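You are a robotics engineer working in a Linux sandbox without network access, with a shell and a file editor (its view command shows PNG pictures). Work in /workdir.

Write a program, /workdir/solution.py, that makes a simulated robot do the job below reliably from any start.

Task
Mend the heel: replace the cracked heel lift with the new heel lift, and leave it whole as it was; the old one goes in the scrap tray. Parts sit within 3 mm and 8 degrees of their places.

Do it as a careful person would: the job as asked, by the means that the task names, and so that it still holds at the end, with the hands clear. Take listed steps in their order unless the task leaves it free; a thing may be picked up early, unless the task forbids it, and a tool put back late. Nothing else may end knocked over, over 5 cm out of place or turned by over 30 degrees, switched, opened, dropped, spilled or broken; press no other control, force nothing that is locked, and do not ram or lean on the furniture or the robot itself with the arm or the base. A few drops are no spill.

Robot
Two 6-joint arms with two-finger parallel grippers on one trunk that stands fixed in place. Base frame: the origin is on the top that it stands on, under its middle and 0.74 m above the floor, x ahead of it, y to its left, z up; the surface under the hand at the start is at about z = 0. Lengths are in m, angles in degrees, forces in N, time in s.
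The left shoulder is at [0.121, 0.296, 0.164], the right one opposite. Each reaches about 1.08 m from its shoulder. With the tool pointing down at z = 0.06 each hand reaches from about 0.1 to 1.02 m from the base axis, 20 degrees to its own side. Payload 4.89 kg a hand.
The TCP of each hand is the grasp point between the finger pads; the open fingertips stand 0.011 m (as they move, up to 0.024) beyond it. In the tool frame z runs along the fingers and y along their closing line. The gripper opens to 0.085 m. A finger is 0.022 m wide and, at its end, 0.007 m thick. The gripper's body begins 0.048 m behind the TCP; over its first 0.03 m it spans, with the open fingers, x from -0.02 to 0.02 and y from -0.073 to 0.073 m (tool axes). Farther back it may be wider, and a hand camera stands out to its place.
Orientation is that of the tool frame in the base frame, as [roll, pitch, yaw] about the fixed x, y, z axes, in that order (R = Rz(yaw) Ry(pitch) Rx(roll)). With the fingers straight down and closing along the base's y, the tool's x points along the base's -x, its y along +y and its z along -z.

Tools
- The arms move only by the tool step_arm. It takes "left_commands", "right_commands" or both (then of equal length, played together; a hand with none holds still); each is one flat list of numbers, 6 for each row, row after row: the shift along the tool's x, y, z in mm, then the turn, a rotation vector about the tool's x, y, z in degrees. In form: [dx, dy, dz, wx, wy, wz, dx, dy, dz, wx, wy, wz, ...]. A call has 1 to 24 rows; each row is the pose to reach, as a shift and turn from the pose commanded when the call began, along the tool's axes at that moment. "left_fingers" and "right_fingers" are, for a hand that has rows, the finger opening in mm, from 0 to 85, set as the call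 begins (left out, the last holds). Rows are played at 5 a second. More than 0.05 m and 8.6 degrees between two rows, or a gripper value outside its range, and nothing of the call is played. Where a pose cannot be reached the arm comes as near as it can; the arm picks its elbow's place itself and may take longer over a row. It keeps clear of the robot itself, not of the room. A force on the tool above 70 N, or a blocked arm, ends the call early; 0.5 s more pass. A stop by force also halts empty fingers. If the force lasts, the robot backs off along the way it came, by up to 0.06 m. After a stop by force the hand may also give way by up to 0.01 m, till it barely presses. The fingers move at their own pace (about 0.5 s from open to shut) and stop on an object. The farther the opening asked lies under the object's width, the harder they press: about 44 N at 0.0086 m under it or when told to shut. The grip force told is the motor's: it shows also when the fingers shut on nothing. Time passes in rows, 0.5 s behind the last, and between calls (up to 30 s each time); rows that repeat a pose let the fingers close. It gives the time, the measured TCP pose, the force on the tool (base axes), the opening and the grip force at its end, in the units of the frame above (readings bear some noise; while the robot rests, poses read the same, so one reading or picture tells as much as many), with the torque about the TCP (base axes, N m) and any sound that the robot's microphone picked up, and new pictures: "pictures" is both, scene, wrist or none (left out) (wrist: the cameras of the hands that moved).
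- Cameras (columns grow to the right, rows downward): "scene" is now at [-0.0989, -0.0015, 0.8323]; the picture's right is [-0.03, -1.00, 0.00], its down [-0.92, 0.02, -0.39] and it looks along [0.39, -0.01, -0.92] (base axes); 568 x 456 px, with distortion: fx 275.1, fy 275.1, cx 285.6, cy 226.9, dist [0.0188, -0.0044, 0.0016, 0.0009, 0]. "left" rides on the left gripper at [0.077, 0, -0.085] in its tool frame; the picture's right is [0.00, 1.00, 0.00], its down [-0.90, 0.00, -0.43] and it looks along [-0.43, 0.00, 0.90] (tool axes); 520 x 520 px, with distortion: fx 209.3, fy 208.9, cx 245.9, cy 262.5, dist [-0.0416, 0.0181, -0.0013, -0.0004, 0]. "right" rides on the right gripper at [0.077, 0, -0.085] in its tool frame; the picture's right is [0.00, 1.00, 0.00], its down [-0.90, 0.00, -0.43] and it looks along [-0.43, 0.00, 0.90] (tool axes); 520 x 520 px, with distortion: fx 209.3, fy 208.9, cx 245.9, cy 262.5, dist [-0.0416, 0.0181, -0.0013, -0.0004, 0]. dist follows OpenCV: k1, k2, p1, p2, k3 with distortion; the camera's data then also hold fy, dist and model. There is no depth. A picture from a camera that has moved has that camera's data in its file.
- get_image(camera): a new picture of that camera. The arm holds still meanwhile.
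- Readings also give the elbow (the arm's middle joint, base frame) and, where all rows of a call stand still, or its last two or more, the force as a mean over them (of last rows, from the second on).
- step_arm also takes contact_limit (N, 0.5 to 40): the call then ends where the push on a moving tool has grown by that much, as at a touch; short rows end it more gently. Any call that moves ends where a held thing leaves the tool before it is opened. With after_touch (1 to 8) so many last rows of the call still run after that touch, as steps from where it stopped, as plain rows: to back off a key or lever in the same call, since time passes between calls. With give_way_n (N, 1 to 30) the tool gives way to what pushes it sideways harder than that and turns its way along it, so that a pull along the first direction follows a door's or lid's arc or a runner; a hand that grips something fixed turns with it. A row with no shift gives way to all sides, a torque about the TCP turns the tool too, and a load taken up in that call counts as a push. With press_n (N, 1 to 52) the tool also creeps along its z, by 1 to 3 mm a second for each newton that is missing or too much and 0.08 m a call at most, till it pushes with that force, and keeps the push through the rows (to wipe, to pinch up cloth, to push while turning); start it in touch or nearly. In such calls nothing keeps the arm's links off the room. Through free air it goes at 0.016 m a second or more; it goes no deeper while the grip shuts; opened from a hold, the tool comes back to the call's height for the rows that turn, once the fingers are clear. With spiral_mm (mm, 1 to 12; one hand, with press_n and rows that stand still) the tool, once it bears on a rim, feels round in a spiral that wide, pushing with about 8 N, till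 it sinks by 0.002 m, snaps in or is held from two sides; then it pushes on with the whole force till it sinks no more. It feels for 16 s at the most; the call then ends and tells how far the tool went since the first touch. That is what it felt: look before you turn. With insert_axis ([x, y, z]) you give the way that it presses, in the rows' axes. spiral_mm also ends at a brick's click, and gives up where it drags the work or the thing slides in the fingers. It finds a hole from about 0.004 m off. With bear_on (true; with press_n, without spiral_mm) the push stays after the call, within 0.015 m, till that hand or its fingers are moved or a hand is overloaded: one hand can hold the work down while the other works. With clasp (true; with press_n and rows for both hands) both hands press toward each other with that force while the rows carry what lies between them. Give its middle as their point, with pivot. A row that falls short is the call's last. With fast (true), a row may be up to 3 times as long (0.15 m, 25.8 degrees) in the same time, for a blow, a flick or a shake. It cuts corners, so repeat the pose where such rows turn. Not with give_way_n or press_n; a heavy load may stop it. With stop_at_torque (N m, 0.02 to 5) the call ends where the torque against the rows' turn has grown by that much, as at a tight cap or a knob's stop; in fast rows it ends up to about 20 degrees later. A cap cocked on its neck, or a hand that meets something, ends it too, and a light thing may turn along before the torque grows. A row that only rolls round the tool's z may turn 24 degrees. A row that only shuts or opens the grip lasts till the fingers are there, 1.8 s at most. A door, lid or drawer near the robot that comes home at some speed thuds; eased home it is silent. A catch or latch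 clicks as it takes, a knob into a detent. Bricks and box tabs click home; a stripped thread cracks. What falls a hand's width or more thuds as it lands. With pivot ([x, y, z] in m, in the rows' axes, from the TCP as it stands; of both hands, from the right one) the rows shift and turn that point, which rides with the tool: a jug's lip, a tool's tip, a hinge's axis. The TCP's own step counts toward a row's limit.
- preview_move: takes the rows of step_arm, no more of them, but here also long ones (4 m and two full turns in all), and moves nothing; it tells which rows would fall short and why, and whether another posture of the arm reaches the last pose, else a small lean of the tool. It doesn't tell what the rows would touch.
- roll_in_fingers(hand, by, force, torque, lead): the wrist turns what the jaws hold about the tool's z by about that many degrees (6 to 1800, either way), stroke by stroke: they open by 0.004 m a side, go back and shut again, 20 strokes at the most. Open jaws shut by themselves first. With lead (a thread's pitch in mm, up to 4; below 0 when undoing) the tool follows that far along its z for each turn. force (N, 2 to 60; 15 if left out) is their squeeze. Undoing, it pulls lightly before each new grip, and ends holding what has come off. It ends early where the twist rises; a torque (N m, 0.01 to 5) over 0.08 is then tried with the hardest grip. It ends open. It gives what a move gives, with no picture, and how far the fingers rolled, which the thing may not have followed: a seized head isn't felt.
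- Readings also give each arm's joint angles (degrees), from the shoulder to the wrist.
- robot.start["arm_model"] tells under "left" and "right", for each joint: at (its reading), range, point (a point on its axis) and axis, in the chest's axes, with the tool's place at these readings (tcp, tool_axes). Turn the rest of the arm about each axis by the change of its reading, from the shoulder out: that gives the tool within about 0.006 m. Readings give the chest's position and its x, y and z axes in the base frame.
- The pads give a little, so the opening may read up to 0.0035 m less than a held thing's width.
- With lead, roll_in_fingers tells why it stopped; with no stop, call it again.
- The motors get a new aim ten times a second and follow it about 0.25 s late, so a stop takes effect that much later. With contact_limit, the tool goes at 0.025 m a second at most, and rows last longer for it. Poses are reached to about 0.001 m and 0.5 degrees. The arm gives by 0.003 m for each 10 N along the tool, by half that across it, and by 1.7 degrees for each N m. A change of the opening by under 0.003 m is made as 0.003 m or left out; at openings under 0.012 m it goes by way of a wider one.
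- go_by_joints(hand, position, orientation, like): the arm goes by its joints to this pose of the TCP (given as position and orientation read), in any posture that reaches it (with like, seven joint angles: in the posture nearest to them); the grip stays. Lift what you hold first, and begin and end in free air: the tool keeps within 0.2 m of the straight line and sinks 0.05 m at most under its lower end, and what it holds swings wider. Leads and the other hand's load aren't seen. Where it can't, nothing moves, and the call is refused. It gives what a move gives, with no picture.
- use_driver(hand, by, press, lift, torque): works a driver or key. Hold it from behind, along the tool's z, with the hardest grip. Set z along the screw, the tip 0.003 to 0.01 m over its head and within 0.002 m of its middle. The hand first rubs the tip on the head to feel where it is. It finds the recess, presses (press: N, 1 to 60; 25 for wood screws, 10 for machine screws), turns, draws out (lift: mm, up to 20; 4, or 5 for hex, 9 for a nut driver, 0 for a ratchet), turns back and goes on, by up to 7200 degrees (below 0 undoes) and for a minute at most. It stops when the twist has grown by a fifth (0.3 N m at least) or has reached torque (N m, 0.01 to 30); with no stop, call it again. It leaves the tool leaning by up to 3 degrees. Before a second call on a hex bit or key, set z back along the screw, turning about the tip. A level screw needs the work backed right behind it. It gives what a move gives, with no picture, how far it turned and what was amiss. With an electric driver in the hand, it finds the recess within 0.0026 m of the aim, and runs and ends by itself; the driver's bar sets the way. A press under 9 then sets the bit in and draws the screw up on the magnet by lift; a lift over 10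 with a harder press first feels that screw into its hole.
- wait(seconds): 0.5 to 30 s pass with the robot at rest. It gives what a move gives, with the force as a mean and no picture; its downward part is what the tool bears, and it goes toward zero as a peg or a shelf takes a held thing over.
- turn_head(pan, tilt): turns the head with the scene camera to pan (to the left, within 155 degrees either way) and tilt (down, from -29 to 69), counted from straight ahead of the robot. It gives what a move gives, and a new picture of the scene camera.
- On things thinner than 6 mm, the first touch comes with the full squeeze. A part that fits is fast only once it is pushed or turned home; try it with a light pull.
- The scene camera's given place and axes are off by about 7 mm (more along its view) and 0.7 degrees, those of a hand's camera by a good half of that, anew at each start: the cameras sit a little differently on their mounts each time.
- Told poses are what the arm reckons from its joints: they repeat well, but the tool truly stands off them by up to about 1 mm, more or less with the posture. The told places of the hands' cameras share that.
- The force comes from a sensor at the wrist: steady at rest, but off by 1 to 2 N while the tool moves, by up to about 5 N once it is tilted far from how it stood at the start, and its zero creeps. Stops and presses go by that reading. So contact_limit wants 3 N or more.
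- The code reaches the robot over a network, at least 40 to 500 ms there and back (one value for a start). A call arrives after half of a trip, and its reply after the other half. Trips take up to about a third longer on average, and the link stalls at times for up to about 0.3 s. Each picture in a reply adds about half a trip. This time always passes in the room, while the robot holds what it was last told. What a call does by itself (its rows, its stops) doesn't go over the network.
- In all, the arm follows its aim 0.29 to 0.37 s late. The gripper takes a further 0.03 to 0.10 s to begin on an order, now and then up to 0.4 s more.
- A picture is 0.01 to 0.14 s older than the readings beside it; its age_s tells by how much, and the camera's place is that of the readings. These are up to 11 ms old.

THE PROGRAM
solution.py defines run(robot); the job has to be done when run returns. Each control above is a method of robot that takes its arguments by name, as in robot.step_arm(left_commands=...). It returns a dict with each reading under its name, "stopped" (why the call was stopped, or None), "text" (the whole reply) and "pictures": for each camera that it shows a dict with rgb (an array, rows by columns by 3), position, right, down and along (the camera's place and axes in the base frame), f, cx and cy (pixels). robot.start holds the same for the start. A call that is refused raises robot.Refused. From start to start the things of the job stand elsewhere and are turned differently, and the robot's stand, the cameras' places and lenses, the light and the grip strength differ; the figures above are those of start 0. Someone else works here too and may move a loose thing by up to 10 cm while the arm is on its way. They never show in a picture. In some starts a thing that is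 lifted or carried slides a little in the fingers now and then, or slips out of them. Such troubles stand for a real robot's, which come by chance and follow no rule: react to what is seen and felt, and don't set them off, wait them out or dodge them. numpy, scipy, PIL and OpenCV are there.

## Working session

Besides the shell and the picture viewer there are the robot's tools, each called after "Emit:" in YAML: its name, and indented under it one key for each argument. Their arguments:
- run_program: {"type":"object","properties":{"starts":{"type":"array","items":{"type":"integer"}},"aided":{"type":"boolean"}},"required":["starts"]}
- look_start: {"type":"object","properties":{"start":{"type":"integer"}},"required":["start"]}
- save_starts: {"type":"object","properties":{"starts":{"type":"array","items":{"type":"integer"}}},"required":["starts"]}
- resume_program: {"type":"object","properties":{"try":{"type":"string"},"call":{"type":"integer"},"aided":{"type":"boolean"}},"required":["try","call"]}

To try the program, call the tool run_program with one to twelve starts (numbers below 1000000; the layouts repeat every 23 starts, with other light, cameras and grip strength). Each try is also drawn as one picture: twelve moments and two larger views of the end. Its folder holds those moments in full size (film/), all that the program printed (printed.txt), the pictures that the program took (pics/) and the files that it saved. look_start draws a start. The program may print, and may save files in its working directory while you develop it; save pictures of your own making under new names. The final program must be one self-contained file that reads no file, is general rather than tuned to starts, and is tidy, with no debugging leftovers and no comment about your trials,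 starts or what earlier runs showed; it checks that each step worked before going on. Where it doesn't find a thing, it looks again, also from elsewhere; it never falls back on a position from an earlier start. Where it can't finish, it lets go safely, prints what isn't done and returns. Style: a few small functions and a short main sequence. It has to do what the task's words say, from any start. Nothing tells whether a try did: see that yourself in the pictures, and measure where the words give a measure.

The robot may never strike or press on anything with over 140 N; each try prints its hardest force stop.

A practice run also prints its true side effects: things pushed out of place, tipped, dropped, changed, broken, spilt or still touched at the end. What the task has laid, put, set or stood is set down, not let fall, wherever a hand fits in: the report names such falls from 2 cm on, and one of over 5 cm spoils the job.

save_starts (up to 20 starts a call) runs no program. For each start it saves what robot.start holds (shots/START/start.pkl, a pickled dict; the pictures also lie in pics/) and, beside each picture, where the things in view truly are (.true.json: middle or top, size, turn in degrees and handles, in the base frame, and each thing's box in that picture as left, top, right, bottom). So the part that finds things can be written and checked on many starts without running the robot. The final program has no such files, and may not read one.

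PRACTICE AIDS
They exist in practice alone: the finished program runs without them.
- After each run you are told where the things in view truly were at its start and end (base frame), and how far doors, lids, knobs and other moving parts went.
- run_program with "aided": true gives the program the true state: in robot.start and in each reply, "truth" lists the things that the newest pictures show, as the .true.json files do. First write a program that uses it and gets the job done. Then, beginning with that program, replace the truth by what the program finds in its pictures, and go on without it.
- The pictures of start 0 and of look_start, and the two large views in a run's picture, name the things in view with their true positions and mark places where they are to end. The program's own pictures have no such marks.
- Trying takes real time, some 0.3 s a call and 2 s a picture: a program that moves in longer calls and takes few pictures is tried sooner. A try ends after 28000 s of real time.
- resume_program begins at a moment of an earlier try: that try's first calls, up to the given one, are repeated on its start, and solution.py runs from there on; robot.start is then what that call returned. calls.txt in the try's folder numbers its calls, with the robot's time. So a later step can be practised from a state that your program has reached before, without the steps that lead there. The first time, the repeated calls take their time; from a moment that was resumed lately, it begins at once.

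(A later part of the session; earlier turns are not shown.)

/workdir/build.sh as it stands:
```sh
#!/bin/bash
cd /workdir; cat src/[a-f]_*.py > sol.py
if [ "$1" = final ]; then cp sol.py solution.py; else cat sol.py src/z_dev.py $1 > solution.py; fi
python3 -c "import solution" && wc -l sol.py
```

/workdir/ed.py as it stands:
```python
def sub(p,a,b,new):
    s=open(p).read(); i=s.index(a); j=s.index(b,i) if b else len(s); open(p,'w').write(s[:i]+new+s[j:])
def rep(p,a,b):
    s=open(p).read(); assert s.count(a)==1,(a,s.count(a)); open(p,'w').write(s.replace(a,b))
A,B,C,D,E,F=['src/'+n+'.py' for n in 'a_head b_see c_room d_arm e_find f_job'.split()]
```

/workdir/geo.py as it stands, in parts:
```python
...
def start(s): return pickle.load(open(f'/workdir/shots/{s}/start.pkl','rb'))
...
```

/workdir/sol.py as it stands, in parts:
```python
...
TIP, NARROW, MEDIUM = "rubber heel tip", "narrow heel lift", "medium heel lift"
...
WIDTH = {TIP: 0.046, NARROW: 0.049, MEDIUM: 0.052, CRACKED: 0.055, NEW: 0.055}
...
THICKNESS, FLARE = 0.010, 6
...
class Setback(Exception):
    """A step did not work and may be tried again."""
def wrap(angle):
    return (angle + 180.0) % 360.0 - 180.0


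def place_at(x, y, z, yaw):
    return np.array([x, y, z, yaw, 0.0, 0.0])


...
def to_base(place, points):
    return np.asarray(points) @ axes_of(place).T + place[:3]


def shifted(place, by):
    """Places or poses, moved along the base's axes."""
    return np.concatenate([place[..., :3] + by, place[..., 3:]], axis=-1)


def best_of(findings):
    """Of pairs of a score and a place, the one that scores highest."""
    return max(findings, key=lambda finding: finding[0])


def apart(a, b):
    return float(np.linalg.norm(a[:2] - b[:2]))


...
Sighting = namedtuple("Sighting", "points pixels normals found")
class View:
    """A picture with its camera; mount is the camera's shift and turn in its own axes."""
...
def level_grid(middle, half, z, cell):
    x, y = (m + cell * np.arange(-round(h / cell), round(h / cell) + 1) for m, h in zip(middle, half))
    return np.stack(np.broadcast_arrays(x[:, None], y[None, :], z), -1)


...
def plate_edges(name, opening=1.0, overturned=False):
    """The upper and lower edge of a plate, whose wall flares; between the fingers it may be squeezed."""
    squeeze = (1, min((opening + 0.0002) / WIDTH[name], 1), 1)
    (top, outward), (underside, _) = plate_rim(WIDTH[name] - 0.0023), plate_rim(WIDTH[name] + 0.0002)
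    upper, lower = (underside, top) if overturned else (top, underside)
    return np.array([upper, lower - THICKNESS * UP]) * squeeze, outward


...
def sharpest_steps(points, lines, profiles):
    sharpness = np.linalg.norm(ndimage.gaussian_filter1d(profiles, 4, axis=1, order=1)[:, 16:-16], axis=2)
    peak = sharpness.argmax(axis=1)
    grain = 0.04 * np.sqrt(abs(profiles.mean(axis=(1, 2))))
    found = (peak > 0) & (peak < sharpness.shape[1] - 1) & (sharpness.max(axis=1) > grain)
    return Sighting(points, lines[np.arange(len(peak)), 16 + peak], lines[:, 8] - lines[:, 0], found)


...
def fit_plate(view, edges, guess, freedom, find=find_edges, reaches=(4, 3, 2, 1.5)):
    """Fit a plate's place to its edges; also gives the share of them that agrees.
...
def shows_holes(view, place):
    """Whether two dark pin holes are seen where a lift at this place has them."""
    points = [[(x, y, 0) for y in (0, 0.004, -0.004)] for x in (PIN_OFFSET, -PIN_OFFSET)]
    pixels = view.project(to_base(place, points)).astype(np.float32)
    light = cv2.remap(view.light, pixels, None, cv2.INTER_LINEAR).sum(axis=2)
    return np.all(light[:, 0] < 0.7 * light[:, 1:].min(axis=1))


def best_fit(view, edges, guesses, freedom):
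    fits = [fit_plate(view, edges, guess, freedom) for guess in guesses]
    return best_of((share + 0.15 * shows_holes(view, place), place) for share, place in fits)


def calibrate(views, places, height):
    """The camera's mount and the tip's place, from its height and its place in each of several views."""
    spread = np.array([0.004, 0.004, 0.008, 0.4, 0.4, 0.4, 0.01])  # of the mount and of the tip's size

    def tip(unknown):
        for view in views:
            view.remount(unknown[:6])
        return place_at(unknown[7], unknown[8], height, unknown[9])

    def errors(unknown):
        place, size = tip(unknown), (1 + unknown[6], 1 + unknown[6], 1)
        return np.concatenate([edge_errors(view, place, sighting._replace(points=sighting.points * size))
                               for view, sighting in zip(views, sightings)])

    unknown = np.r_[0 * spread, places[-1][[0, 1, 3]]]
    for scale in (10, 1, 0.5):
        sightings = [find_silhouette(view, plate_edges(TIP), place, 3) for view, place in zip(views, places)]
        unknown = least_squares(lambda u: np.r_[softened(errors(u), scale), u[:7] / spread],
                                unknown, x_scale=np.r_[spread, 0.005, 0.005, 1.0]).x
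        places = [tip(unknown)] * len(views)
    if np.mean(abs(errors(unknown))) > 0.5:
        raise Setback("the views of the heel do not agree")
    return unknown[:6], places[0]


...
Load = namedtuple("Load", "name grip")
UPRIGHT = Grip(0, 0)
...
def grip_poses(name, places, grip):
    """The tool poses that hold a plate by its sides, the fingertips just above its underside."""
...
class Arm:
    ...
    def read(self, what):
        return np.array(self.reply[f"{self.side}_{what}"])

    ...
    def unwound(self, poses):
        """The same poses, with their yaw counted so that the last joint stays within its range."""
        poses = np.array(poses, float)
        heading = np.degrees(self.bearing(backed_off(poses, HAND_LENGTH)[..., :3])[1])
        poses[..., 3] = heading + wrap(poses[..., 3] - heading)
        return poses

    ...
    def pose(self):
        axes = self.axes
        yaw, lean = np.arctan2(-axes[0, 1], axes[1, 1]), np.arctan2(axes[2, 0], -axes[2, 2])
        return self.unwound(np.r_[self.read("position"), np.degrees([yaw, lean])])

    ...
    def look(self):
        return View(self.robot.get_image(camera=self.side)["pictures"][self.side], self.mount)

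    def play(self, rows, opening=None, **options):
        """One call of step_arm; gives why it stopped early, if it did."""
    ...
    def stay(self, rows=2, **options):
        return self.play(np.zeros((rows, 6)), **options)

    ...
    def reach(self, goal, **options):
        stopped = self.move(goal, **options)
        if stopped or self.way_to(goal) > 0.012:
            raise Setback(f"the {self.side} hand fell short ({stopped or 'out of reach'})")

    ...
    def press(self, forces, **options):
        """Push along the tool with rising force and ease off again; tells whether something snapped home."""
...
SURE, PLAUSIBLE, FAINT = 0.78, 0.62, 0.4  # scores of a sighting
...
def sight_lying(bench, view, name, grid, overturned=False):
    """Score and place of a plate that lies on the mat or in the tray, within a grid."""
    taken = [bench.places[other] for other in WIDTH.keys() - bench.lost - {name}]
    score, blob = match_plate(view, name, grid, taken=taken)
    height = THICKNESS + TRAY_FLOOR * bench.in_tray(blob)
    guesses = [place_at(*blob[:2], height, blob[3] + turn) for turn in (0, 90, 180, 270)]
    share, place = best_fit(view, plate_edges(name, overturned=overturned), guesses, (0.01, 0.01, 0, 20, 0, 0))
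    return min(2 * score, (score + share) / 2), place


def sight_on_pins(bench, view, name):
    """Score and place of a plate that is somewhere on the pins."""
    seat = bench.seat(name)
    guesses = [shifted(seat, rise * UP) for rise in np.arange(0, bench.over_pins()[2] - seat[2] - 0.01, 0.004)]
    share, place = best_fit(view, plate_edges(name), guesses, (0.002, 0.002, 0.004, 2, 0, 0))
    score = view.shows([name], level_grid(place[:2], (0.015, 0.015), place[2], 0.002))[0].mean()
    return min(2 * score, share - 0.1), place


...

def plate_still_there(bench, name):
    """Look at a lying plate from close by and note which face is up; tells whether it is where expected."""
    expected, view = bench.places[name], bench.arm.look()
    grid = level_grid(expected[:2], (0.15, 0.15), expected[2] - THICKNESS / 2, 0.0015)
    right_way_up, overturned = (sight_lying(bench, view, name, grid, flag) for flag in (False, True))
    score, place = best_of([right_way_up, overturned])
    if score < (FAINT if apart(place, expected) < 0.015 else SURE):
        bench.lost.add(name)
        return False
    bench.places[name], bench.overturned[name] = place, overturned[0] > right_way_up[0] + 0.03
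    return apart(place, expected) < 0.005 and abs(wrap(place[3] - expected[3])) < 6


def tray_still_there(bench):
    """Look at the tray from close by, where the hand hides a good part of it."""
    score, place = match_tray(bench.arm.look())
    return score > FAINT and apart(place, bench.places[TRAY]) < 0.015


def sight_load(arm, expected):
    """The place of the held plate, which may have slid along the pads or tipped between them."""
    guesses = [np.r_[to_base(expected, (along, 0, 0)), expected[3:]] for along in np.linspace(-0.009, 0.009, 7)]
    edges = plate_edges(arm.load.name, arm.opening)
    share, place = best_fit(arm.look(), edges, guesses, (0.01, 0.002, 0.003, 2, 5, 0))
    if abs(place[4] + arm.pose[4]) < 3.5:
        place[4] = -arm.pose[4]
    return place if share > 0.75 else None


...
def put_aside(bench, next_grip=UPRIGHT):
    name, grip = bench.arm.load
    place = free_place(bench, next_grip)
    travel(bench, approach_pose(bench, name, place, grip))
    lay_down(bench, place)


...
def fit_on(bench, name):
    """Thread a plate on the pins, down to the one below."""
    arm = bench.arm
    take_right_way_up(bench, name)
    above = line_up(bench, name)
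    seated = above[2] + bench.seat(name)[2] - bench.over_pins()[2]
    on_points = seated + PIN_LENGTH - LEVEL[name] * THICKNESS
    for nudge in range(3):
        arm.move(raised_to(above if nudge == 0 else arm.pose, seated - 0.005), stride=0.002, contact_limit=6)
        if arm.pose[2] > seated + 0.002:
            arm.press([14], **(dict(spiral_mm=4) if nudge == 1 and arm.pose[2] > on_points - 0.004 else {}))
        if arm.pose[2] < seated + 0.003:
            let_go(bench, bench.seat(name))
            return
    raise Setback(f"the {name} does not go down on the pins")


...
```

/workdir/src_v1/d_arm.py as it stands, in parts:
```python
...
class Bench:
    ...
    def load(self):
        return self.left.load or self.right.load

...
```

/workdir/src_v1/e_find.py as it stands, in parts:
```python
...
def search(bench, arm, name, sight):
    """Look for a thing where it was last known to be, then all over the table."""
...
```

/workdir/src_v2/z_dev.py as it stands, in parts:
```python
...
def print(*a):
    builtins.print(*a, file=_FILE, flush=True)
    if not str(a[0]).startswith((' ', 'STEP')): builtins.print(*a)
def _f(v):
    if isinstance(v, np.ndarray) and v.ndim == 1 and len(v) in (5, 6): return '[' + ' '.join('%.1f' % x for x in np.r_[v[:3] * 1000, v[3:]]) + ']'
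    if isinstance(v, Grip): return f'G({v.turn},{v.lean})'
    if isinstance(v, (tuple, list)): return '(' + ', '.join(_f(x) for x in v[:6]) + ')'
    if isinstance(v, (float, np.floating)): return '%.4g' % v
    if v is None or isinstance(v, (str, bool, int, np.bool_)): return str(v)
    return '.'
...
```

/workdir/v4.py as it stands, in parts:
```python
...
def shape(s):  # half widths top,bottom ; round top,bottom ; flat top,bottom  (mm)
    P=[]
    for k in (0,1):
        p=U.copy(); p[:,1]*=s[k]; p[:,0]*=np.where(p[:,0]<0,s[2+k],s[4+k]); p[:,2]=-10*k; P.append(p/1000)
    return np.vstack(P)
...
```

View /workdir/m0.png

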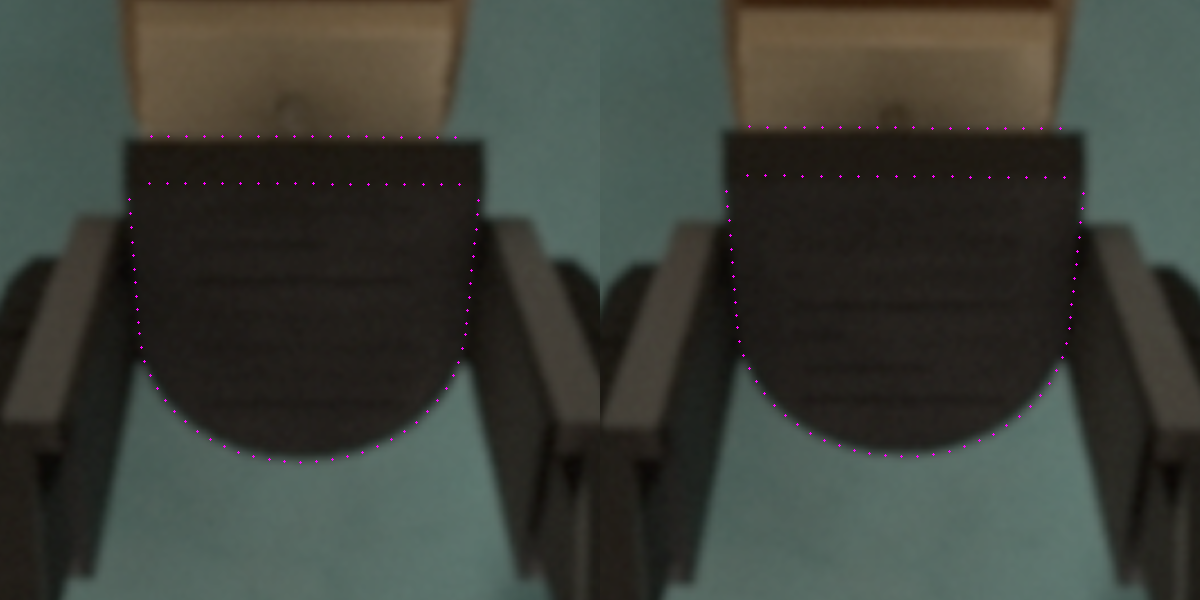

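View /workdir/v1.png

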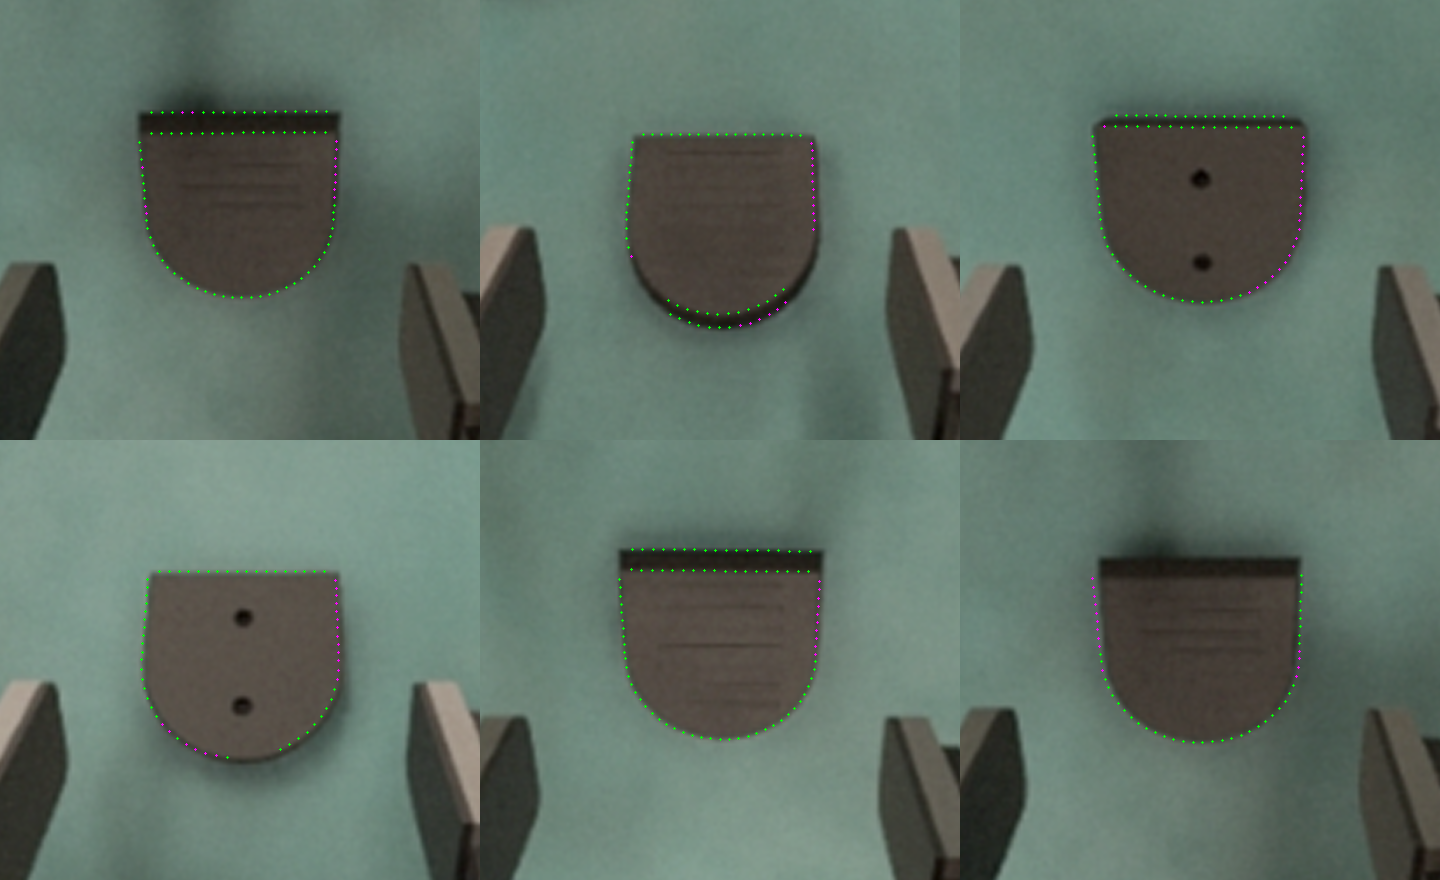

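```bash
cd /workdir && python3 - <<'E'
import pickle,glob
out=[]
for f in sorted(glob.glob('runs/01[3-9]*/log.pkl')):
    L=pickle.load(open(f,'rb'))
    for i,e in enumerate(L):
        n=e.get('load')
        if n and n in e['truth'] and .19<e['pose'][2]<.225: out.append((f[5:-8],i,e))
pickle.dump(out,open('/tmp/inhand.pkl','wb')); print(len(out))
E
cat > w7.py <<'E'
import pickle,sys
import sol
from sol import *
np.set_printoptions(suppress=True,precision=2,linewidth=200)
D=pickle.load(open('/tmp/inhand.pkl','rb'))
def grain(v):
    vivid=v.light-.6*v.light.mean(axis=-1,keepdims=True)
    return np.median(np.linalg.norm(np.diff(vivid,axis=1),axis=2)/np.sqrt(abs(vivid[:,1:].mean(axis=2))+1e-3))/8
G=[0]
def ss(points, lines, profiles):
    sharpness = np.linalg.norm(ndimage.gaussian_filter1d(profiles, 4, axis=1, order=1)[:, 16:-16], axis=2)
    peak = sharpness.argmax(axis=1)
    g = G[0] * np.sqrt(abs(profiles.mean(axis=(1, 2))))
    found = (peak > 0) & (peak < sharpness.shape[1] - 1) & (sharpness.max(axis=1) > g)
    return Sighting(points, lines[np.arange(len(peak)), 16 + peak], lines[:, 8] - lines[:, 0], found)
sol.sharpest_steps=ss
for k in map(float,sys.argv[1:]):
    R=[]
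    for run,i,e in D:
        n=e['load']
        if n!=TIP: continue
        t=e['truth'][n]; v=View(e['pic'],e['mount']); G[0]=k*grain(v) if k>.5 else k
        q=place_at(*t['centre'][:2],t['centre'][2]+.005,t['yaw']); E=plate_edges(n,e['opening'])
        F=[fit_plate(v,E,np.r_[to_base(q,(a,0,0)),q[3:]],(0.01, 0.002, 0.003, 2, 5, 0)) for a in np.linspace(-.009,.009,7)]
        s,p=best_of(F); wrong=max([f[0] for f in F if apart(f[1],q)>.0025]+[0]); right=max([f[0] for f in F if apart(f[1],q)<=.0025]+[0])
        R.append((right,wrong,right-wrong,1000*apart(p,q),grain(v),run,i))
    A=np.array([r[:5] for r in R]); q=(0,5,50,95,100)
    print('k',k,len(A),'right',np.percentile(A[:,0],q),'wrong',np.percentile(A[:,1],q),'lead',np.percentile(A[:,2],q),'err',np.percentile(A[:,3],q),'grain',100*np.percentile(A[:,4],q))
    print('    ',[(r[5],r[6],round(r[0],2),round(float(r[4]),3)) for r in sorted(R)[:10:3]])
E
python3 w7.py 0.04 0.03 0.02 > /tmp/a.txt & python3 w7.py 1.0 1.4 1.8 >/tmp/b.txt; wait; cat /tmp/a.txt /tmp/b.txt
```

```text
318Traceback (most recent call last):
  File "/workdir/w7.py", line 23, in <module>
    q=place_at(*t['centre'][:2],t['centre'][2]+.005,t['yaw']); E=plate_edges(n,e['opening'])
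                                                                               ~^^^^^^^^^^^
KeyError: 'opening'
Traceback (most recent call last):
  File "/workdir/w7.py", line 23, in <module>
    q=place_at(*t['centre'][:2],t['centre'][2]+.005,t['yaw']); E=plate_edges(n,e['opening'])
                                                                               ~^^^^^^^^^^^
KeyError: 'opening'
```

```bash
cd /workdir && sed -i "s/if n!=TIP: continue/if n!=TIP or 'opening' not in e: continue/" w7.py; export OMP_NUM_THREADS=1; python3 w7.py 0.04 0.03 0.02 > /tmp/a.txt & python3 w7.py 1.0 1.4 1.8 >/tmp/b.txt; wait; cat /tmp/a.txt /tmp/b.txt
```

```text
k 0.04 72 right [0.56 0.64 0.87 0.95 0.97] wrong [0.56 0.6  0.67 0.81 0.83] lead [-0.09  0.    0.17  0.33  0.36] err [0.19 0.25 0.83 1.73 7.  ] grain [1.38 1.4  2.5  3.53 3.74]
     [('018_start57', 48, 0.56, 0.014), ('018_start57', 50, 0.64, 0.014), ('018_start57', 52, 0.7, 0.014), ('015_start13', 28, 0.79, 0.021)]
k 0.03 72 right [0.6  0.67 0.87 0.95 0.97] wrong [0.53 0.61 0.69 0.81 0.83] lead [-0.03  0.01  0.18  0.29  0.33] err [0.19 0.26 0.83 1.52 6.78] grain [1.38 1.4  2.5  3.53 3.74]
     [('018_start57', 54, 0.6, 0.014), ('018_start57', 46, 0.67, 0.014), ('018_start57', 52, 0.75, 0.014), ('015_start13', 27, 0.8, 0.021)]
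k 0.02 72 right [0.7  0.71 0.87 0.95 0.97] wrong [0.49 0.63 0.7  0.82 0.87] lead [-0.01  0.02  0.17  0.26  0.3 ] err [0.19 0.3  0.82 1.5  7.34] grain [1.38 1.4  2.5  3.53 3.74]
     [('018_start57', 54, 0.7, 0.014), ('018_start57', 56, 0.71, 0.014), ('018_start57', 50, 0.76, 0.014), ('016_start15', 30, 0.82, 0.029)]
k 1.0 72 right [0.71 0.75 0.87 0.95 0.97] wrong [0.53 0.62 0.7  0.82 0.89] lead [-0.07  0.01  0.17  0.26  0.28] err [0.19 0.3  0.83 1.73 9.94] grain [1.38 1.4  2.5  3.53 3.74]
     [('018_start57', 54, 0.71, 0.014), ('018_start57', 56, 0.75, 0.014), ('018_start57', 52, 0.76, 0.014), ('016_start15', 30, 0.82, 0.029)]
k 1.4 72 right [0.7  0.71 0.87 0.95 0.97] wrong [0.49 0.6  0.68 0.82 0.86] lead [0.   0.02 0.18 0.3  0.31] err [0.19 0.3  0.83 1.54 9.38] grain [1.38 1.4  2.5  3.53 3.74]
     [('018_start57', 56, 0.7, 0.014), ('018_start57', 48, 0.7, 0.014), ('016_start15', 30, 0.77, 0.029), ('014_start12', 34, 0.78, 0.02)]
k 1.8 72 right [0.62 0.7  0.86 0.95 0.97] wrong [0.54 0.56 0.68 0.79 0.83] lead [-0.02 -0.01  0.19  0.32  0.33] err [0.2  0.23 0.83 4.   9.89] grain [1.38 1.4  2.5  3.53 3.74]
     [('018_start57', 54, 0.62, 0.014), ('018_start57', 56, 0.7, 0.014), ('018_start57', 52, 0.75, 0.014), ('016_start15', 30, 0.79, 0.029)]
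```

```bash
cd /workdir && python3 - <<'E'
from ed import *
rep(B,'grain = 0.04 *','grain = 0.025 *')
sub(B,'def best_fit','def calibrate','''def plate_fits(view, edges, guesses, freedom):
    """Score and place of a fit from each guess."""
    fits = [fit_plate(view, edges, guess, freedom) for guess in guesses]
    return [(share + 0.15 * shows_holes(view, place), place) for share, place in fits]


''')
rep(B,'where a lift at this place has them','where a plate at this place has them')
rep(E,'''    share, place = best_fit(view, plate_edges(name, overturned=overturned), guesses, (0.01, 0.01, 0, 20, 0, 0))
''','''    edges = plate_edges(name, overturned=overturned)
    share, place = best_of(plate_fits(view, edges, guesses, (0.01, 0.01, 0, 20, 0, 0)))
''')
rep(E,'best_fit(view, plate_edges(name), guesses, (0.002, 0.002, 0.004, 2, 0, 0))','best_of(plate_fits(view, plate_edges(name), guesses, (0.002, 0.002, 0.004, 2, 0, 0)))')
sub(E,'    edges = plate_edges(arm.load.name, arm.opening)',None,'''    fits = plate_fits(arm.look(), plate_edges(arm.load.name, arm.opening), guesses, (0.01, 0.002, 0.003, 2, 5, 0))
    score, place = best_of((share - 15 * np.linalg.norm((place - expected)[:3]), place) for share, place in fits)
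    if abs(place[4] + arm.pose[4]) < 3.5:
        place[4] = -arm.pose[4]
    return place if score > 0.52 else None


''')
sub(E,'def plate_still_there','def tray_still_there','''def plate_still_there(bench, name):
    """Look at a lying plate from close by; tells whether it is where it was expected.

    It also notes which face is up: a lift's underside is the wider one, the tip's has the holes.
    """
    expected, view = bench.places[name], bench.arm.look()
    grid = level_grid(expected[:2], (0.15, 0.15), expected[2] - THICKNESS / 2, 0.0015)
    right_way_up, overturned = (sight_lying(bench, view, name, grid, flag) for flag in (False, True))
    score, place = best_of([right_way_up, overturned])
    if score < (FAINT if apart(place, expected) < 0.015 else SURE):
        bench.lost.add(name)
        return False
    bench.places[name] = place
    bench.overturned[name] = shows_holes(view, place) if name == TIP else score > right_way_up[0] + 0.04
    return apart(place, expected) < 0.005 and abs(wrap(place[3] - expected[3])) < 6


''')
E
./build.sh; cat > w8.py <<'E'
import pickle,sys,types
import sol
from sol import *
np.set_printoptions(suppress=True,precision=2,linewidth=200)
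D=pickle.load(open('/tmp/inhand.pkl','rb'))
S=[0]; bo=sol.best_of
def b2(f):
    r=bo(f); S[0]=r[0]; return r
sol.best_of=b2
for name in [k for k in WIDTH if k[:3] in sys.argv[1:]]:
    R=[]
    for run,i,e in D:
        n=e['load']
        if n!=name or 'opening' not in e: continue
        t=e['truth'][n]; v=View(e['pic'],e['mount']); q=place_at(*t['centre'][:2],t['centre'][2]+.005,t['yaw'])
        ex=place_at(0,0,0,e['pose'][3]-180); ex=shifted(ex,e['pose'][:3]-grip_poses(n,ex,UPRIGHT)[:3])
        arm=types.SimpleNamespace(look=lambda:v,load=Load(n,UPRIGHT),opening=e['opening'],pose=e['pose'])
        p=sight_load(arm,ex)
        R.append((S[0],99 if p is None else 1000*apart(p,q),0 if p is None else abs(p[4])-t['tilt'],t['tilt'],run,i))
    A=np.array([r[:4] for r in R]); q=(0,5,50,95,100)
    print(name,len(A),'score',np.percentile(A[:,0],q),'err',np.percentile(A[:,1],q),'tilt err',np.percentile(A[:,2],q))
    for r in R:
        if r[1]>2 or abs(r[2])>3.5 or r[3]>3: print('    ',np.array(r[:4]),r[4:])
E
export OMP_NUM_THREADS=1; python3 w8.py rub nar > /tmp/a.txt & python3 w8.py med new >/tmp/b.txt; wait; cat /tmp/a.txt /tmp/b.txt
```

```text
1240 sol.py
rubber heel tip 72 score [0.6  0.68 0.86 0.93 0.95] err [0.18 0.28 0.8  1.44 1.95] tilt err [-1.  -0.9  0.1  0.3  0.3]
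narrow heel lift 70 score [0.95 1.02 1.07 1.11 1.13] err [0.11 0.3  0.9  1.69 1.8 ] tilt err [-4.9  -1.88  0.05  0.2   0.3 ]
     [ 1.1   1.37 -0.2   9.  ] ('014_start12', 26)
     [1.09 1.69 0.   9.  ] ('014_start12', 28)
     [ 1.03  1.69 -4.9   5.  ] ('018_start46', 40)
     [ 1.02  1.63 -3.6   4.  ] ('018_start46', 41)
medium heel lift 66 score [0.82 0.94 1.03 1.07 1.08] err [0.08 0.27 0.83 1.46 1.97] tilt err [-4.8  -2.65  0.1   0.3   0.45]
     [ 0.82  1.27 -4.8   5.  ] ('018_start57', 37)
new heel lift 68 score [0.94 0.96 1.06 1.1  1.12] err [0.18 0.24 0.74 1.38 1.55] tilt err [-4.   -1.93  0.1   0.3   0.5 ]
     [ 1.02  1.03 -4.    4.  ] ('017_start24', 18)
     [ 1.1   1.33 -3.6   4.  ] ('017_start24', 19)
```

```bash
cd /workdir && python3 - <<'E'
from ed import *
rep(F,'''            return
    raise Setback(f"the {name} does not go down on the pins")''','''            return
    arm.reach(arm.haven, stride=0.003)
    put_aside(bench)
    raise Setback(f"the {name} does not go down on the pins")''')
E
cat > x3.py <<'E'

_reach = Arm.reach
_st = {'left': 4}
def _reach2(self, goal, **o):
    if 'rng' not in _st:
        _st['rng'] = np.random.default_rng(int(np.asarray(self.robot.start['pictures']['scene']['rgb']).sum())); _st['d'] = _st['rng'].uniform(0.05, 1.6)
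    if self.load and not o and _st['left']:
        goal = self.unwound(goal); n = np.linalg.norm((goal - self.pose)[:3])
        if n > _st['d']:
            _reach(self, self.pose + (goal - self.pose) * _st['d'] / n)
            _st['left'] -= 1; _st['d'] = _st['rng'].uniform(0.2, 1.8)
            load, self.load = self.load, None
            self.play([[0, 0, 0, 0, 0, 0]] * 3, opening=WIDTH[load.name] + 0.004)
            self.load = load
            try: self.stay(4, opening=WIDTH[load.name] - 0.014)
            finally:
                t = [t for t in self.robot.get_image(camera='left').get('truth') or [] if t['name'] == load.name]
                print('DROP', load.name[:3], _f(self.pose), t and (t[0]['centre'], t[0]['tilt']))
        _st['d'] -= n
    _reach(self, goal, **o)
Arm.reach = _reach2
E
./build.sh x3.py
```

```text
1242 sol.py
```

Emit:
run_program:
  starts: [36,37,38,39,40,41,42,43]
  aided: true

```text
start 36: the program ran to its end; ended at 389 s after 200 calls; force stops 0; side effects: none; picture: runs/019_start36/film.png
truly, at the start (base frame, m): new heel lift middle [0.216, -0.196, 0.005], turned -77.0 degrees; medium heel lift middle [0.28, 0.16, 0.15], turned -90.0 degrees; narrow heel lift middle [0.28, 0.16, 0.16], turned -90.0 degrees; rubber heel tip middle [0.28, 0.16, 0.17], turned -90.0 degrees; cracked heel lift middle [0.28, 0.16, 0.14], turned -90.0 degrees; heel scrap top [0.167, 0.042, 0.004], turned 127.0 degrees; leaflet middle [0.544, 0.173, 0.133], turned -83.0 degrees; rolled belt middle [0.68, 0.62, 0.017], turned 53.0 degrees
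truly, at the end (base frame, m): new heel lift middle [0.28, 0.16, 0.14], turned -90.0 degrees; medium heel lift middle [0.28, 0.16, 0.15], turned -90.0 degrees; narrow heel lift middle [0.28, 0.159, 0.16], turned -91.0 degrees; rubber heel tip middle [0.28, 0.16, 0.17], turned -90.0 degrees; cracked heel lift middle [0.178, 0.046, 0.009], turned -123.0 degrees; heel scrap top [0.167, 0.042, 0.004], turned 127.0 degrees; leaflet middle [0.545, 0.173, 0.133], turned -83.0 degrees
DROP rub [366.4 340.1 239.4 61.3 -0.3] ([0.349, 0.322, 0.005], 0)
set the rubber heel tip aside: the rubber heel tip has left the fingers
DROP med [445.4 58.6 237.9 90.0 -0.0] ([0.4, 0.062, 0.005], 0)
set the medium heel lift aside: the medium heel lift has left the fingers
DROP med [395.7 88.6 231.6 70.1 0.1] ([0.393, 0.09, 0.005], 0)
fit the medium heel lift: the medium heel lift has left the fingers
The heel is mended.

start 37: the program ran to its end; ended at 446 s after 225 calls; force stops 0; side effects: none; picture: runs/019_start37/film.png
truly, at the start (base frame, m): new heel lift middle [0.131, 0.164, 0.005], turned -131.0 degrees; medium heel lift middle [0.23, 0.21, 0.15], turned -90.0 degrees; narrow heel lift middle [0.23, 0.21, 0.16], turned -90.0 degrees; rubber heel tip middle [0.23, 0.21, 0.17], turned -90.0 degrees; cracked heel lift middle [0.23, 0.21, 0.14], turned -90.0 degrees; heel scrap top [0.245, -0.063, 0.004], turned -88.0 degrees; leaflet middle [0.484, 0.161, 0.133], turned -101.0 degrees; scrap tray middle [0.245, -0.063, 0.013], turned -88.0 degrees; rolled belt middle [0.63, 0.67, 0.017], turned 53.0 degrees
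truly, at the end (base frame, m): new heel lift middle [0.23, 0.209, 0.14], turned -90.0 degrees; medium heel lift middle [0.23, 0.21, 0.15], turned -90.0 degrees; narrow heel lift middle [0.23, 0.21, 0.16], turned -90.0 degrees; rubber heel tip middle [0.23, 0.21, 0.17], turned -90.0 degrees; cracked heel lift middle [0.243, -0.082, 0.009], turned 45.0 degrees; heel scrap top [0.245, -0.063, 0.004], turned -88.0 degrees; leaflet middle [0.484, 0.161, 0.133], turned -101.0 degrees
DROP med [68.3 184.4 186.7 50.9 0.2] ([0.069, 0.183, 0.005], 0)
set the medium heel lift aside: the medium heel lift has left the fingers
DROP med [96.3 195.5 225.5 37.3 -0.3] ([0.103, 0.189, 0.005], 0)
fit the medium heel lift: the medium heel lift has left the fingers
The heel is mended.

start 38: the program ran to its end; ended at 473 s after 255 calls; force stops 0; side effects: none; picture: runs/019_start38/film.png
truly, at the start (base frame, m): new heel lift middle [0.155, -0.063, 0.005], turned -91.0 degrees; medium heel lift middle [0.28, 0.16, 0.15], turned -90.0 degrees; narrow heel lift middle [0.28, 0.16, 0.16], turned -90.0 degrees; rubber heel tip middle [0.28, 0.16, 0.17], turned -90.0 degrees; cracked heel lift middle [0.28, 0.16, 0.14], turned -90.0 degrees; heel scrap top [0.317, -0.123, 0.004], turned 144.0 degrees; leaflet middle [0.588, 0.085, 0.133], turned -100.0 degrees; scrap tray middle [0.317, -0.123, 0.013], turned 144.0 degrees
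truly, at the end (base frame, m): new heel lift middle [0.28, 0.16, 0.14], turned -90.0 degrees; medium heel lift middle [0.28, 0.159, 0.15], turned -91.0 degrees; narrow heel lift middle [0.28, 0.16, 0.16], turned -91.0 degrees; rubber heel tip middle [0.28, 0.16, 0.17], turned -90.0 degrees; cracked heel lift middle [0.318, -0.125, 0.009], turned -125.0 degrees; heel scrap top [0.317, -0.123, 0.004], turned 144.0 degrees; leaflet middle [0.588, 0.085, 0.133], turned -100.0 degrees
DROP med [309.8 313.3 126.1 89.8 0.1] []
set the medium heel lift aside: the medium heel lift has left the fingers
DROP new [206.4 68.7 236.1 89.7 -0.1] []
fit the new heel lift: the new heel lift has left the fingers
DROP med [395.6 374.6 214.3 -71.0 -0.1] ([0.413, 0.374, 0.005], 0)
fit the medium heel lift: the medium heel lift has left the fingers
The heel is mended.

start 39: the program ran to its end; ended at 387 s after 227 calls; force stops 0; side effects: none; picture: runs/019_start39/film.png
truly, at the start (base frame, m): new heel lift middle [0.367, 0.102, 0.005], turned 106.0 degrees; medium heel lift middle [0.23, 0.21, 0.15], turned -90.0 degrees; narrow heel lift middle [0.23, 0.21, 0.16], turned -90.0 degrees; rubber heel tip middle [0.23, 0.21, 0.17], turned -90.0 degrees; cracked heel lift middle [0.23, 0.21, 0.14], turned -90.0 degrees; heel scrap top [0.318, -0.165, 0.004], turned -112.0 degrees; leaflet middle [0.576, 0.162, 0.133], turned -98.0 degrees; rolled belt middle [0.63, 0.67, 0.017], turned 53.0 degrees
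truly, at the end (base frame, m): new heel lift middle [0.23, 0.21, 0.14], turned -90.0 degrees; medium heel lift middle [0.23, 0.21, 0.15], turned -90.0 degrees; narrow heel lift middle [0.23, 0.21, 0.16], turned -90.0 degrees; rubber heel tip middle [0.23, 0.21, 0.17], turned -90.0 degrees; cracked heel lift middle [0.318, -0.167, 0.009], turned -64.0 degrees; heel scrap top [0.318, -0.166, 0.004], turned -112.0 degrees; leaflet middle [0.576, 0.162, 0.133], turned -98.0 degrees
DROP cra [342.2 -66.9 149.4 108.9 -0.3] ([0.358, -0.024, 0.005], 0)
lay the cracked heel lift in the scrap tray: the cracked heel lift has left the fingers
fit the narrow heel lift: the narrow heel lift has left the fingers
fit the narrow heel lift: the narrow heel lift has left the fingers
DROP nar [79.6 162.5 109.8 36.7 0.0] ([0.081, 0.164, 0.005], 0)
fit the narrow heel lift: the narrow heel lift has left the fingers
The heel is mended.

start 40: the program ran to its end; ended at 552 s after 249 calls; force stops 0; side effects: none; picture: runs/019_start40/film.png
truly, at the start (base frame, m): new heel lift middle [0.227, -0.112, 0.005], turned 31.0 degrees; medium heel lift middle [0.28, 0.21, 0.15], turned -90.0 degrees; narrow heel lift middle [0.28, 0.21, 0.16], turned -90.0 degrees; rubber heel tip middle [0.28, 0.21, 0.17], turned -90.0 degrees; cracked heel lift middle [0.28, 0.21, 0.14], turned -90.0 degrees; heel scrap top [0.454, -0.152, 0.004], turned -112.0 degrees; leaflet middle [0.491, 0.233, 0.133], turned -77.0 degrees; scrap tray middle [0.454, -0.152, 0.013], turned -112.0 degrees
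truly, at the end (base frame, m): new heel lift middle [0.28, 0.209, 0.14], turned -90.0 degrees; medium heel lift middle [0.28, 0.21, 0.15], turned -90.0 degrees; narrow heel lift middle [0.28, 0.21, 0.16], turned -90.0 degrees; rubber heel tip middle [0.28, 0.21, 0.17], turned -91.0 degrees; cracked heel lift middle [0.448, -0.132, 0.009], turned -66.0 degrees; heel scrap top [0.454, -0.152, 0.004], turned -112.0 degrees; leaflet middle [0.491, 0.233, 0.133], turned -77.0 degrees
DROP rub [138.9 158.0 105.1 90.0 0.0] ([0.142, 0.103, 0.005], 180)
set the rubber heel tip aside: the rubber heel tip has left the fingers
DROP nar [86.3 191.9 210.7 54.7 0.2] ([0.127, 0.153, 0.01], 12)
set the narrow heel lift aside: the narrow heel lift has left the fingers
DROP cra [448.3 -131.3 82.3 114.0 0.2] ([0.448, -0.132, 0.009], 0)
lay the cracked heel lift in the scrap tray: the cracked heel lift has left the fingers
fit the new heel lift: the fingers have not closed on the new heel lift
DROP nar [277.8 -123.7 76.8 -156.2 -0.0] ([0.276, -0.123, 0.005], 0)
fit the narrow heel lift: the narrow heel lift has left the fingers
fasten the rubber heel tip: the rubber heel tip has left the fingers
The heel is mended.

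start 41: the program ran to its end; ended at 539 s after 291 calls; force stops 0; side effects: none; picture: runs/019_start41/film.png
truly, at the start (base frame, m): new heel lift middle [0.121, -0.151, 0.005], turned 41.0 degrees; medium heel lift middle [0.23, 0.21, 0.15], turned -90.0 degrees; narrow heel lift middle [0.23, 0.21, 0.16], turned -90.0 degrees; rubber heel tip middle [0.23, 0.21, 0.17], turned -90.0 degrees; cracked heel lift middle [0.23, 0.21, 0.14], turned -90.0 degrees; heel scrap top [0.343, -0.132, 0.004], turned -62.0 degrees; leaflet middle [0.57, 0.094, 0.133], turned -93.0 degrees; scrap tray middle [0.343, -0.132, 0.013], turned -62.0 degrees; polish tin lid middle [0.63, -0.28, 0.019], turned -90.0 degrees; polish tin middle [0.63, -0.28, 0.011], turned -90.0 degrees; rolled belt middle [0.63, 0.67, 0.017], turned 53.0 degrees
truly, at the end (base frame, m): new heel lift middle [0.23, 0.21, 0.14], turned -91.0 degrees; medium heel lift middle [0.23, 0.209, 0.15], turned -90.0 degrees; narrow heel lift middle [0.23, 0.21, 0.16], turned -90.0 degrees; rubber heel tip middle [0.23, 0.21, 0.17], turned -89.0 degrees; cracked heel lift middle [0.338, -0.132, 0.009], turned -105.0 degrees; heel scrap top [0.343, -0.132, 0.004], turned -62.0 degrees; leaflet middle [0.57, 0.094, 0.133], turned -93.0 degrees
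DROP nar [311.0 202.6 231.0 89.9 -0.2] ([0.312, 0.207, 0.005], 0)
set the narrow heel lift aside: the narrow heel lift has left the fingers
DROP new [198.5 170.1 247.5 62.6 0.0] ([0.037, 0.212, 0.005], 180)
fit the new heel lift: the new heel lift has left the fingers
DROP new [374.5 32.8 127.1 -88.7 -17.9] ([0.389, -0.015, 0.005], 180)
fit the new heel lift: the new heel lift has left the fingers
DROP new [250.9 -192.9 90.2 -55.9 41.7] ([0.252, -0.194, 0.005], 180)
fit the new heel lift: the new heel lift has left the fingers
The heel is mended.

start 42: the program ran to its end; ended at 488 s after 229 calls; force stops 0; side effects: none; picture: runs/019_start42/film.png
truly, at the start (base frame, m): new heel lift middle [0.158, -0.107, 0.005], turned 150.0 degrees; medium heel lift middle [0.23, 0.21, 0.15], turned -90.0 degrees; narrow heel lift middle [0.23, 0.21, 0.16], turned -90.0 degrees; rubber heel tip middle [0.23, 0.21, 0.17], turned -90.0 degrees; cracked heel lift middle [0.23, 0.21, 0.14], turned -90.0 degrees; heel scrap top [0.332, -0.128, 0.004], turned -67.0 degrees; leaflet middle [0.461, 0.213, 0.133], turned -78.0 degrees; scrap tray middle [0.332, -0.128, 0.013], turned -67.0 degrees; rolled belt middle [0.63, 0.67, 0.017], turned 53.0 degrees
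truly, at the end (base frame, m): new heel lift middle [0.23, 0.209, 0.14], turned -90.0 degrees; medium heel lift middle [0.231, 0.21, 0.15], turned -90.0 degrees; narrow heel lift middle [0.23, 0.209, 0.16], turned -90.0 degrees; rubber heel tip middle [0.171, 0.43, 0.023], turned 76.0 degrees; cracked heel lift middle [0.334, -0.129, 0.009], turned -110.0 degrees; heel scrap top [0.331, -0.131, 0.004], turned -67.0 degrees; leaflet middle [0.461, 0.213, 0.133], turned -78.0 degrees
DROP cra [366.4 37.2 227.9 78.9 -0.1] ([0.365, 0.038, 0.005], 0)
lay the cracked heel lift in the scrap tray: the cracked heel lift has left the fingers
DROP nar [318.8 535.5 111.6 89.2 0.0] ([0.317, 0.538, 0.005], 0)
fit the narrow heel lift: the narrow heel lift has left the fingers
DROP rub [127.5 201.0 236.3 66.0 -0.2] ([0.171, 0.43, 0.023], 90)
fasten the rubber heel tip: the rubber heel tip has left the fingers
fasten the rubber heel tip: the rubber heel tip is not seen
fasten the rubber heel tip: there is no room to get at the rubber heel tip
fasten the rubber heel tip: there is no room to get at the rubber heel tip
fasten the rubber heel tip: there is no room to get at the rubber heel tip
fasten the rubber heel tip: there is no room to get at the rubber heel tip
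fasten the rubber heel tip: there is no room to get at the rubber heel tip
Not done: fasten the rubber heel tip

start 43: the program ran to its end; ended at 512 s after 253 calls; force stops 0; side effects: none; picture: runs/019_start43/film.png
truly, at the start (base frame, m): new heel lift middle [0.148, -0.182, 0.005], turned -104.0 degrees; medium heel lift middle [0.28, 0.11, 0.15], turned -90.0 degrees; narrow heel lift middle [0.28, 0.11, 0.16], turned -90.0 degrees; rubber heel tip middle [0.28, 0.11, 0.17], turned -90.0 degrees; cracked heel lift middle [0.28, 0.11, 0.14], turned -90.0 degrees; heel scrap top [0.348, -0.174, 0.004], turned -85.0 degrees; leaflet middle [0.58, 0.041, 0.133], turned -79.0 degrees; scrap tray middle [0.348, -0.174, 0.013], turned -85.0 degrees; polish tin lid middle [0.68, -0.38, 0.019], turned -90.0 degrees
truly, at the end (base frame, m): new heel lift middle [0.28, 0.11, 0.14], turned -90.0 degrees; medium heel lift middle [0.28, 0.109, 0.15], turned -90.0 degrees; narrow heel lift middle [0.28, 0.11, 0.16], turned -90.0 degrees; rubber heel tip middle [0.28, 0.11, 0.17], turned -90.0 degrees; cracked heel lift middle [0.348, -0.176, 0.009], turned -153.0 degrees; heel scrap top [0.348, -0.174, 0.004], turned -85.0 degrees; leaflet middle [0.58, 0.041, 0.133], turned -79.0 degrees
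DROP cra [370.3 35.5 239.3 70.2 -0.3] ([0.386, 0.039, 0.005], 0)
lay the cracked heel lift in the scrap tray: the cracked heel lift has left the fingers
DROP new [277.8 106.1 217.3 89.8 0.1] ([0.614, 0.358, 0.005], 0)
fit the new heel lift: the new heel lift has left the fingers
DROP nar [279.0 118.1 220.8 89.8 -0.0] ([-0.019, 0.233, 0.005], 0)
fit the narrow heel lift: the narrow heel lift has left the fingers
The heel is mended.
```

```bash
cd /workdir; cat > odd.py <<'E'
import re,sys,glob
for f in sorted(sum((glob.glob(f'runs/{a}/log.txt') for a in sys.argv[1:]),[])):
    L=open(f).read().split('\n'); step=''; H=set()
    for i,l in enumerate(L):
        if l.startswith('STEP'): step=l[5:26]
        s=re.sub(r"'IN [^']*',? ?|stopped in row|\(left hand\)|t=[\d.]+ |'",'',l.strip())[:150]
        m=re.search(r"F \[([^\]]*)\]",l); F=[abs(float(x)) for x in m.group(1).split(',')] if m else [0]
        h=re.search(r"hardest press[^']*",l)
        if h and h.group(0) not in H: H.add(h.group(0)); print(f[5:-8],step,h.group(0))
        if ('TOUCH' in l and re.search(r"limit': (5|8|12|15|25)",l)) or (max(F)>9 and 'press_n' not in l) or ('stopped in' in l and 'TOUCH' not in l and 'left the tool' not in l) or 'spiral' in l or ("'press_n': 14" in l and 'touch_top' not in L[i-1]): print(f[5:-8],step,'|',s)
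E
python3 odd.py '019*' '018*' '017*' | cut -c1-170 | head -70
```

```text
017_start32 fasten the rubber hee | #163 l [280.6 155.9 190.9 89.9 -0.3] F [-3.9, 2.0, 13.7] o 0.0456 {press_n: 14} []
017_start34 fit the new heel lift | #100 l [356.7 -2.0 42.5 -195.7 -15.1] F [-0.5, 0.3, -0.8] o 0.0549 {contact_limit: 5} [ 7 : TOUCH]
018_start46 fit the narrow heel l | #310 l [230.2 206.6 179.4 89.3 0.0] F [-3.5, 2.7, 13.1] o 0.0489 {press_n: 14} []
019_start38 fasten the rubber hee | #234 l [280.4 155.8 190.1 90.1 0.1] F [-4.3, 2.9, 13.6] o 0.0456 {press_n: 14} []
019_start39 fasten the rubber hee | #201 l [326.3 297.4 23.6 90.7 0.0] F [-4.8, 0.8, 14.1] o 0.0433
019_start40 fasten the rubber hee | #228 l [280.2 207.8 190.4 89.6 -0.1] F [-3.0, -2.3, 13.9] o 0.0455 {press_n: 14} []
```

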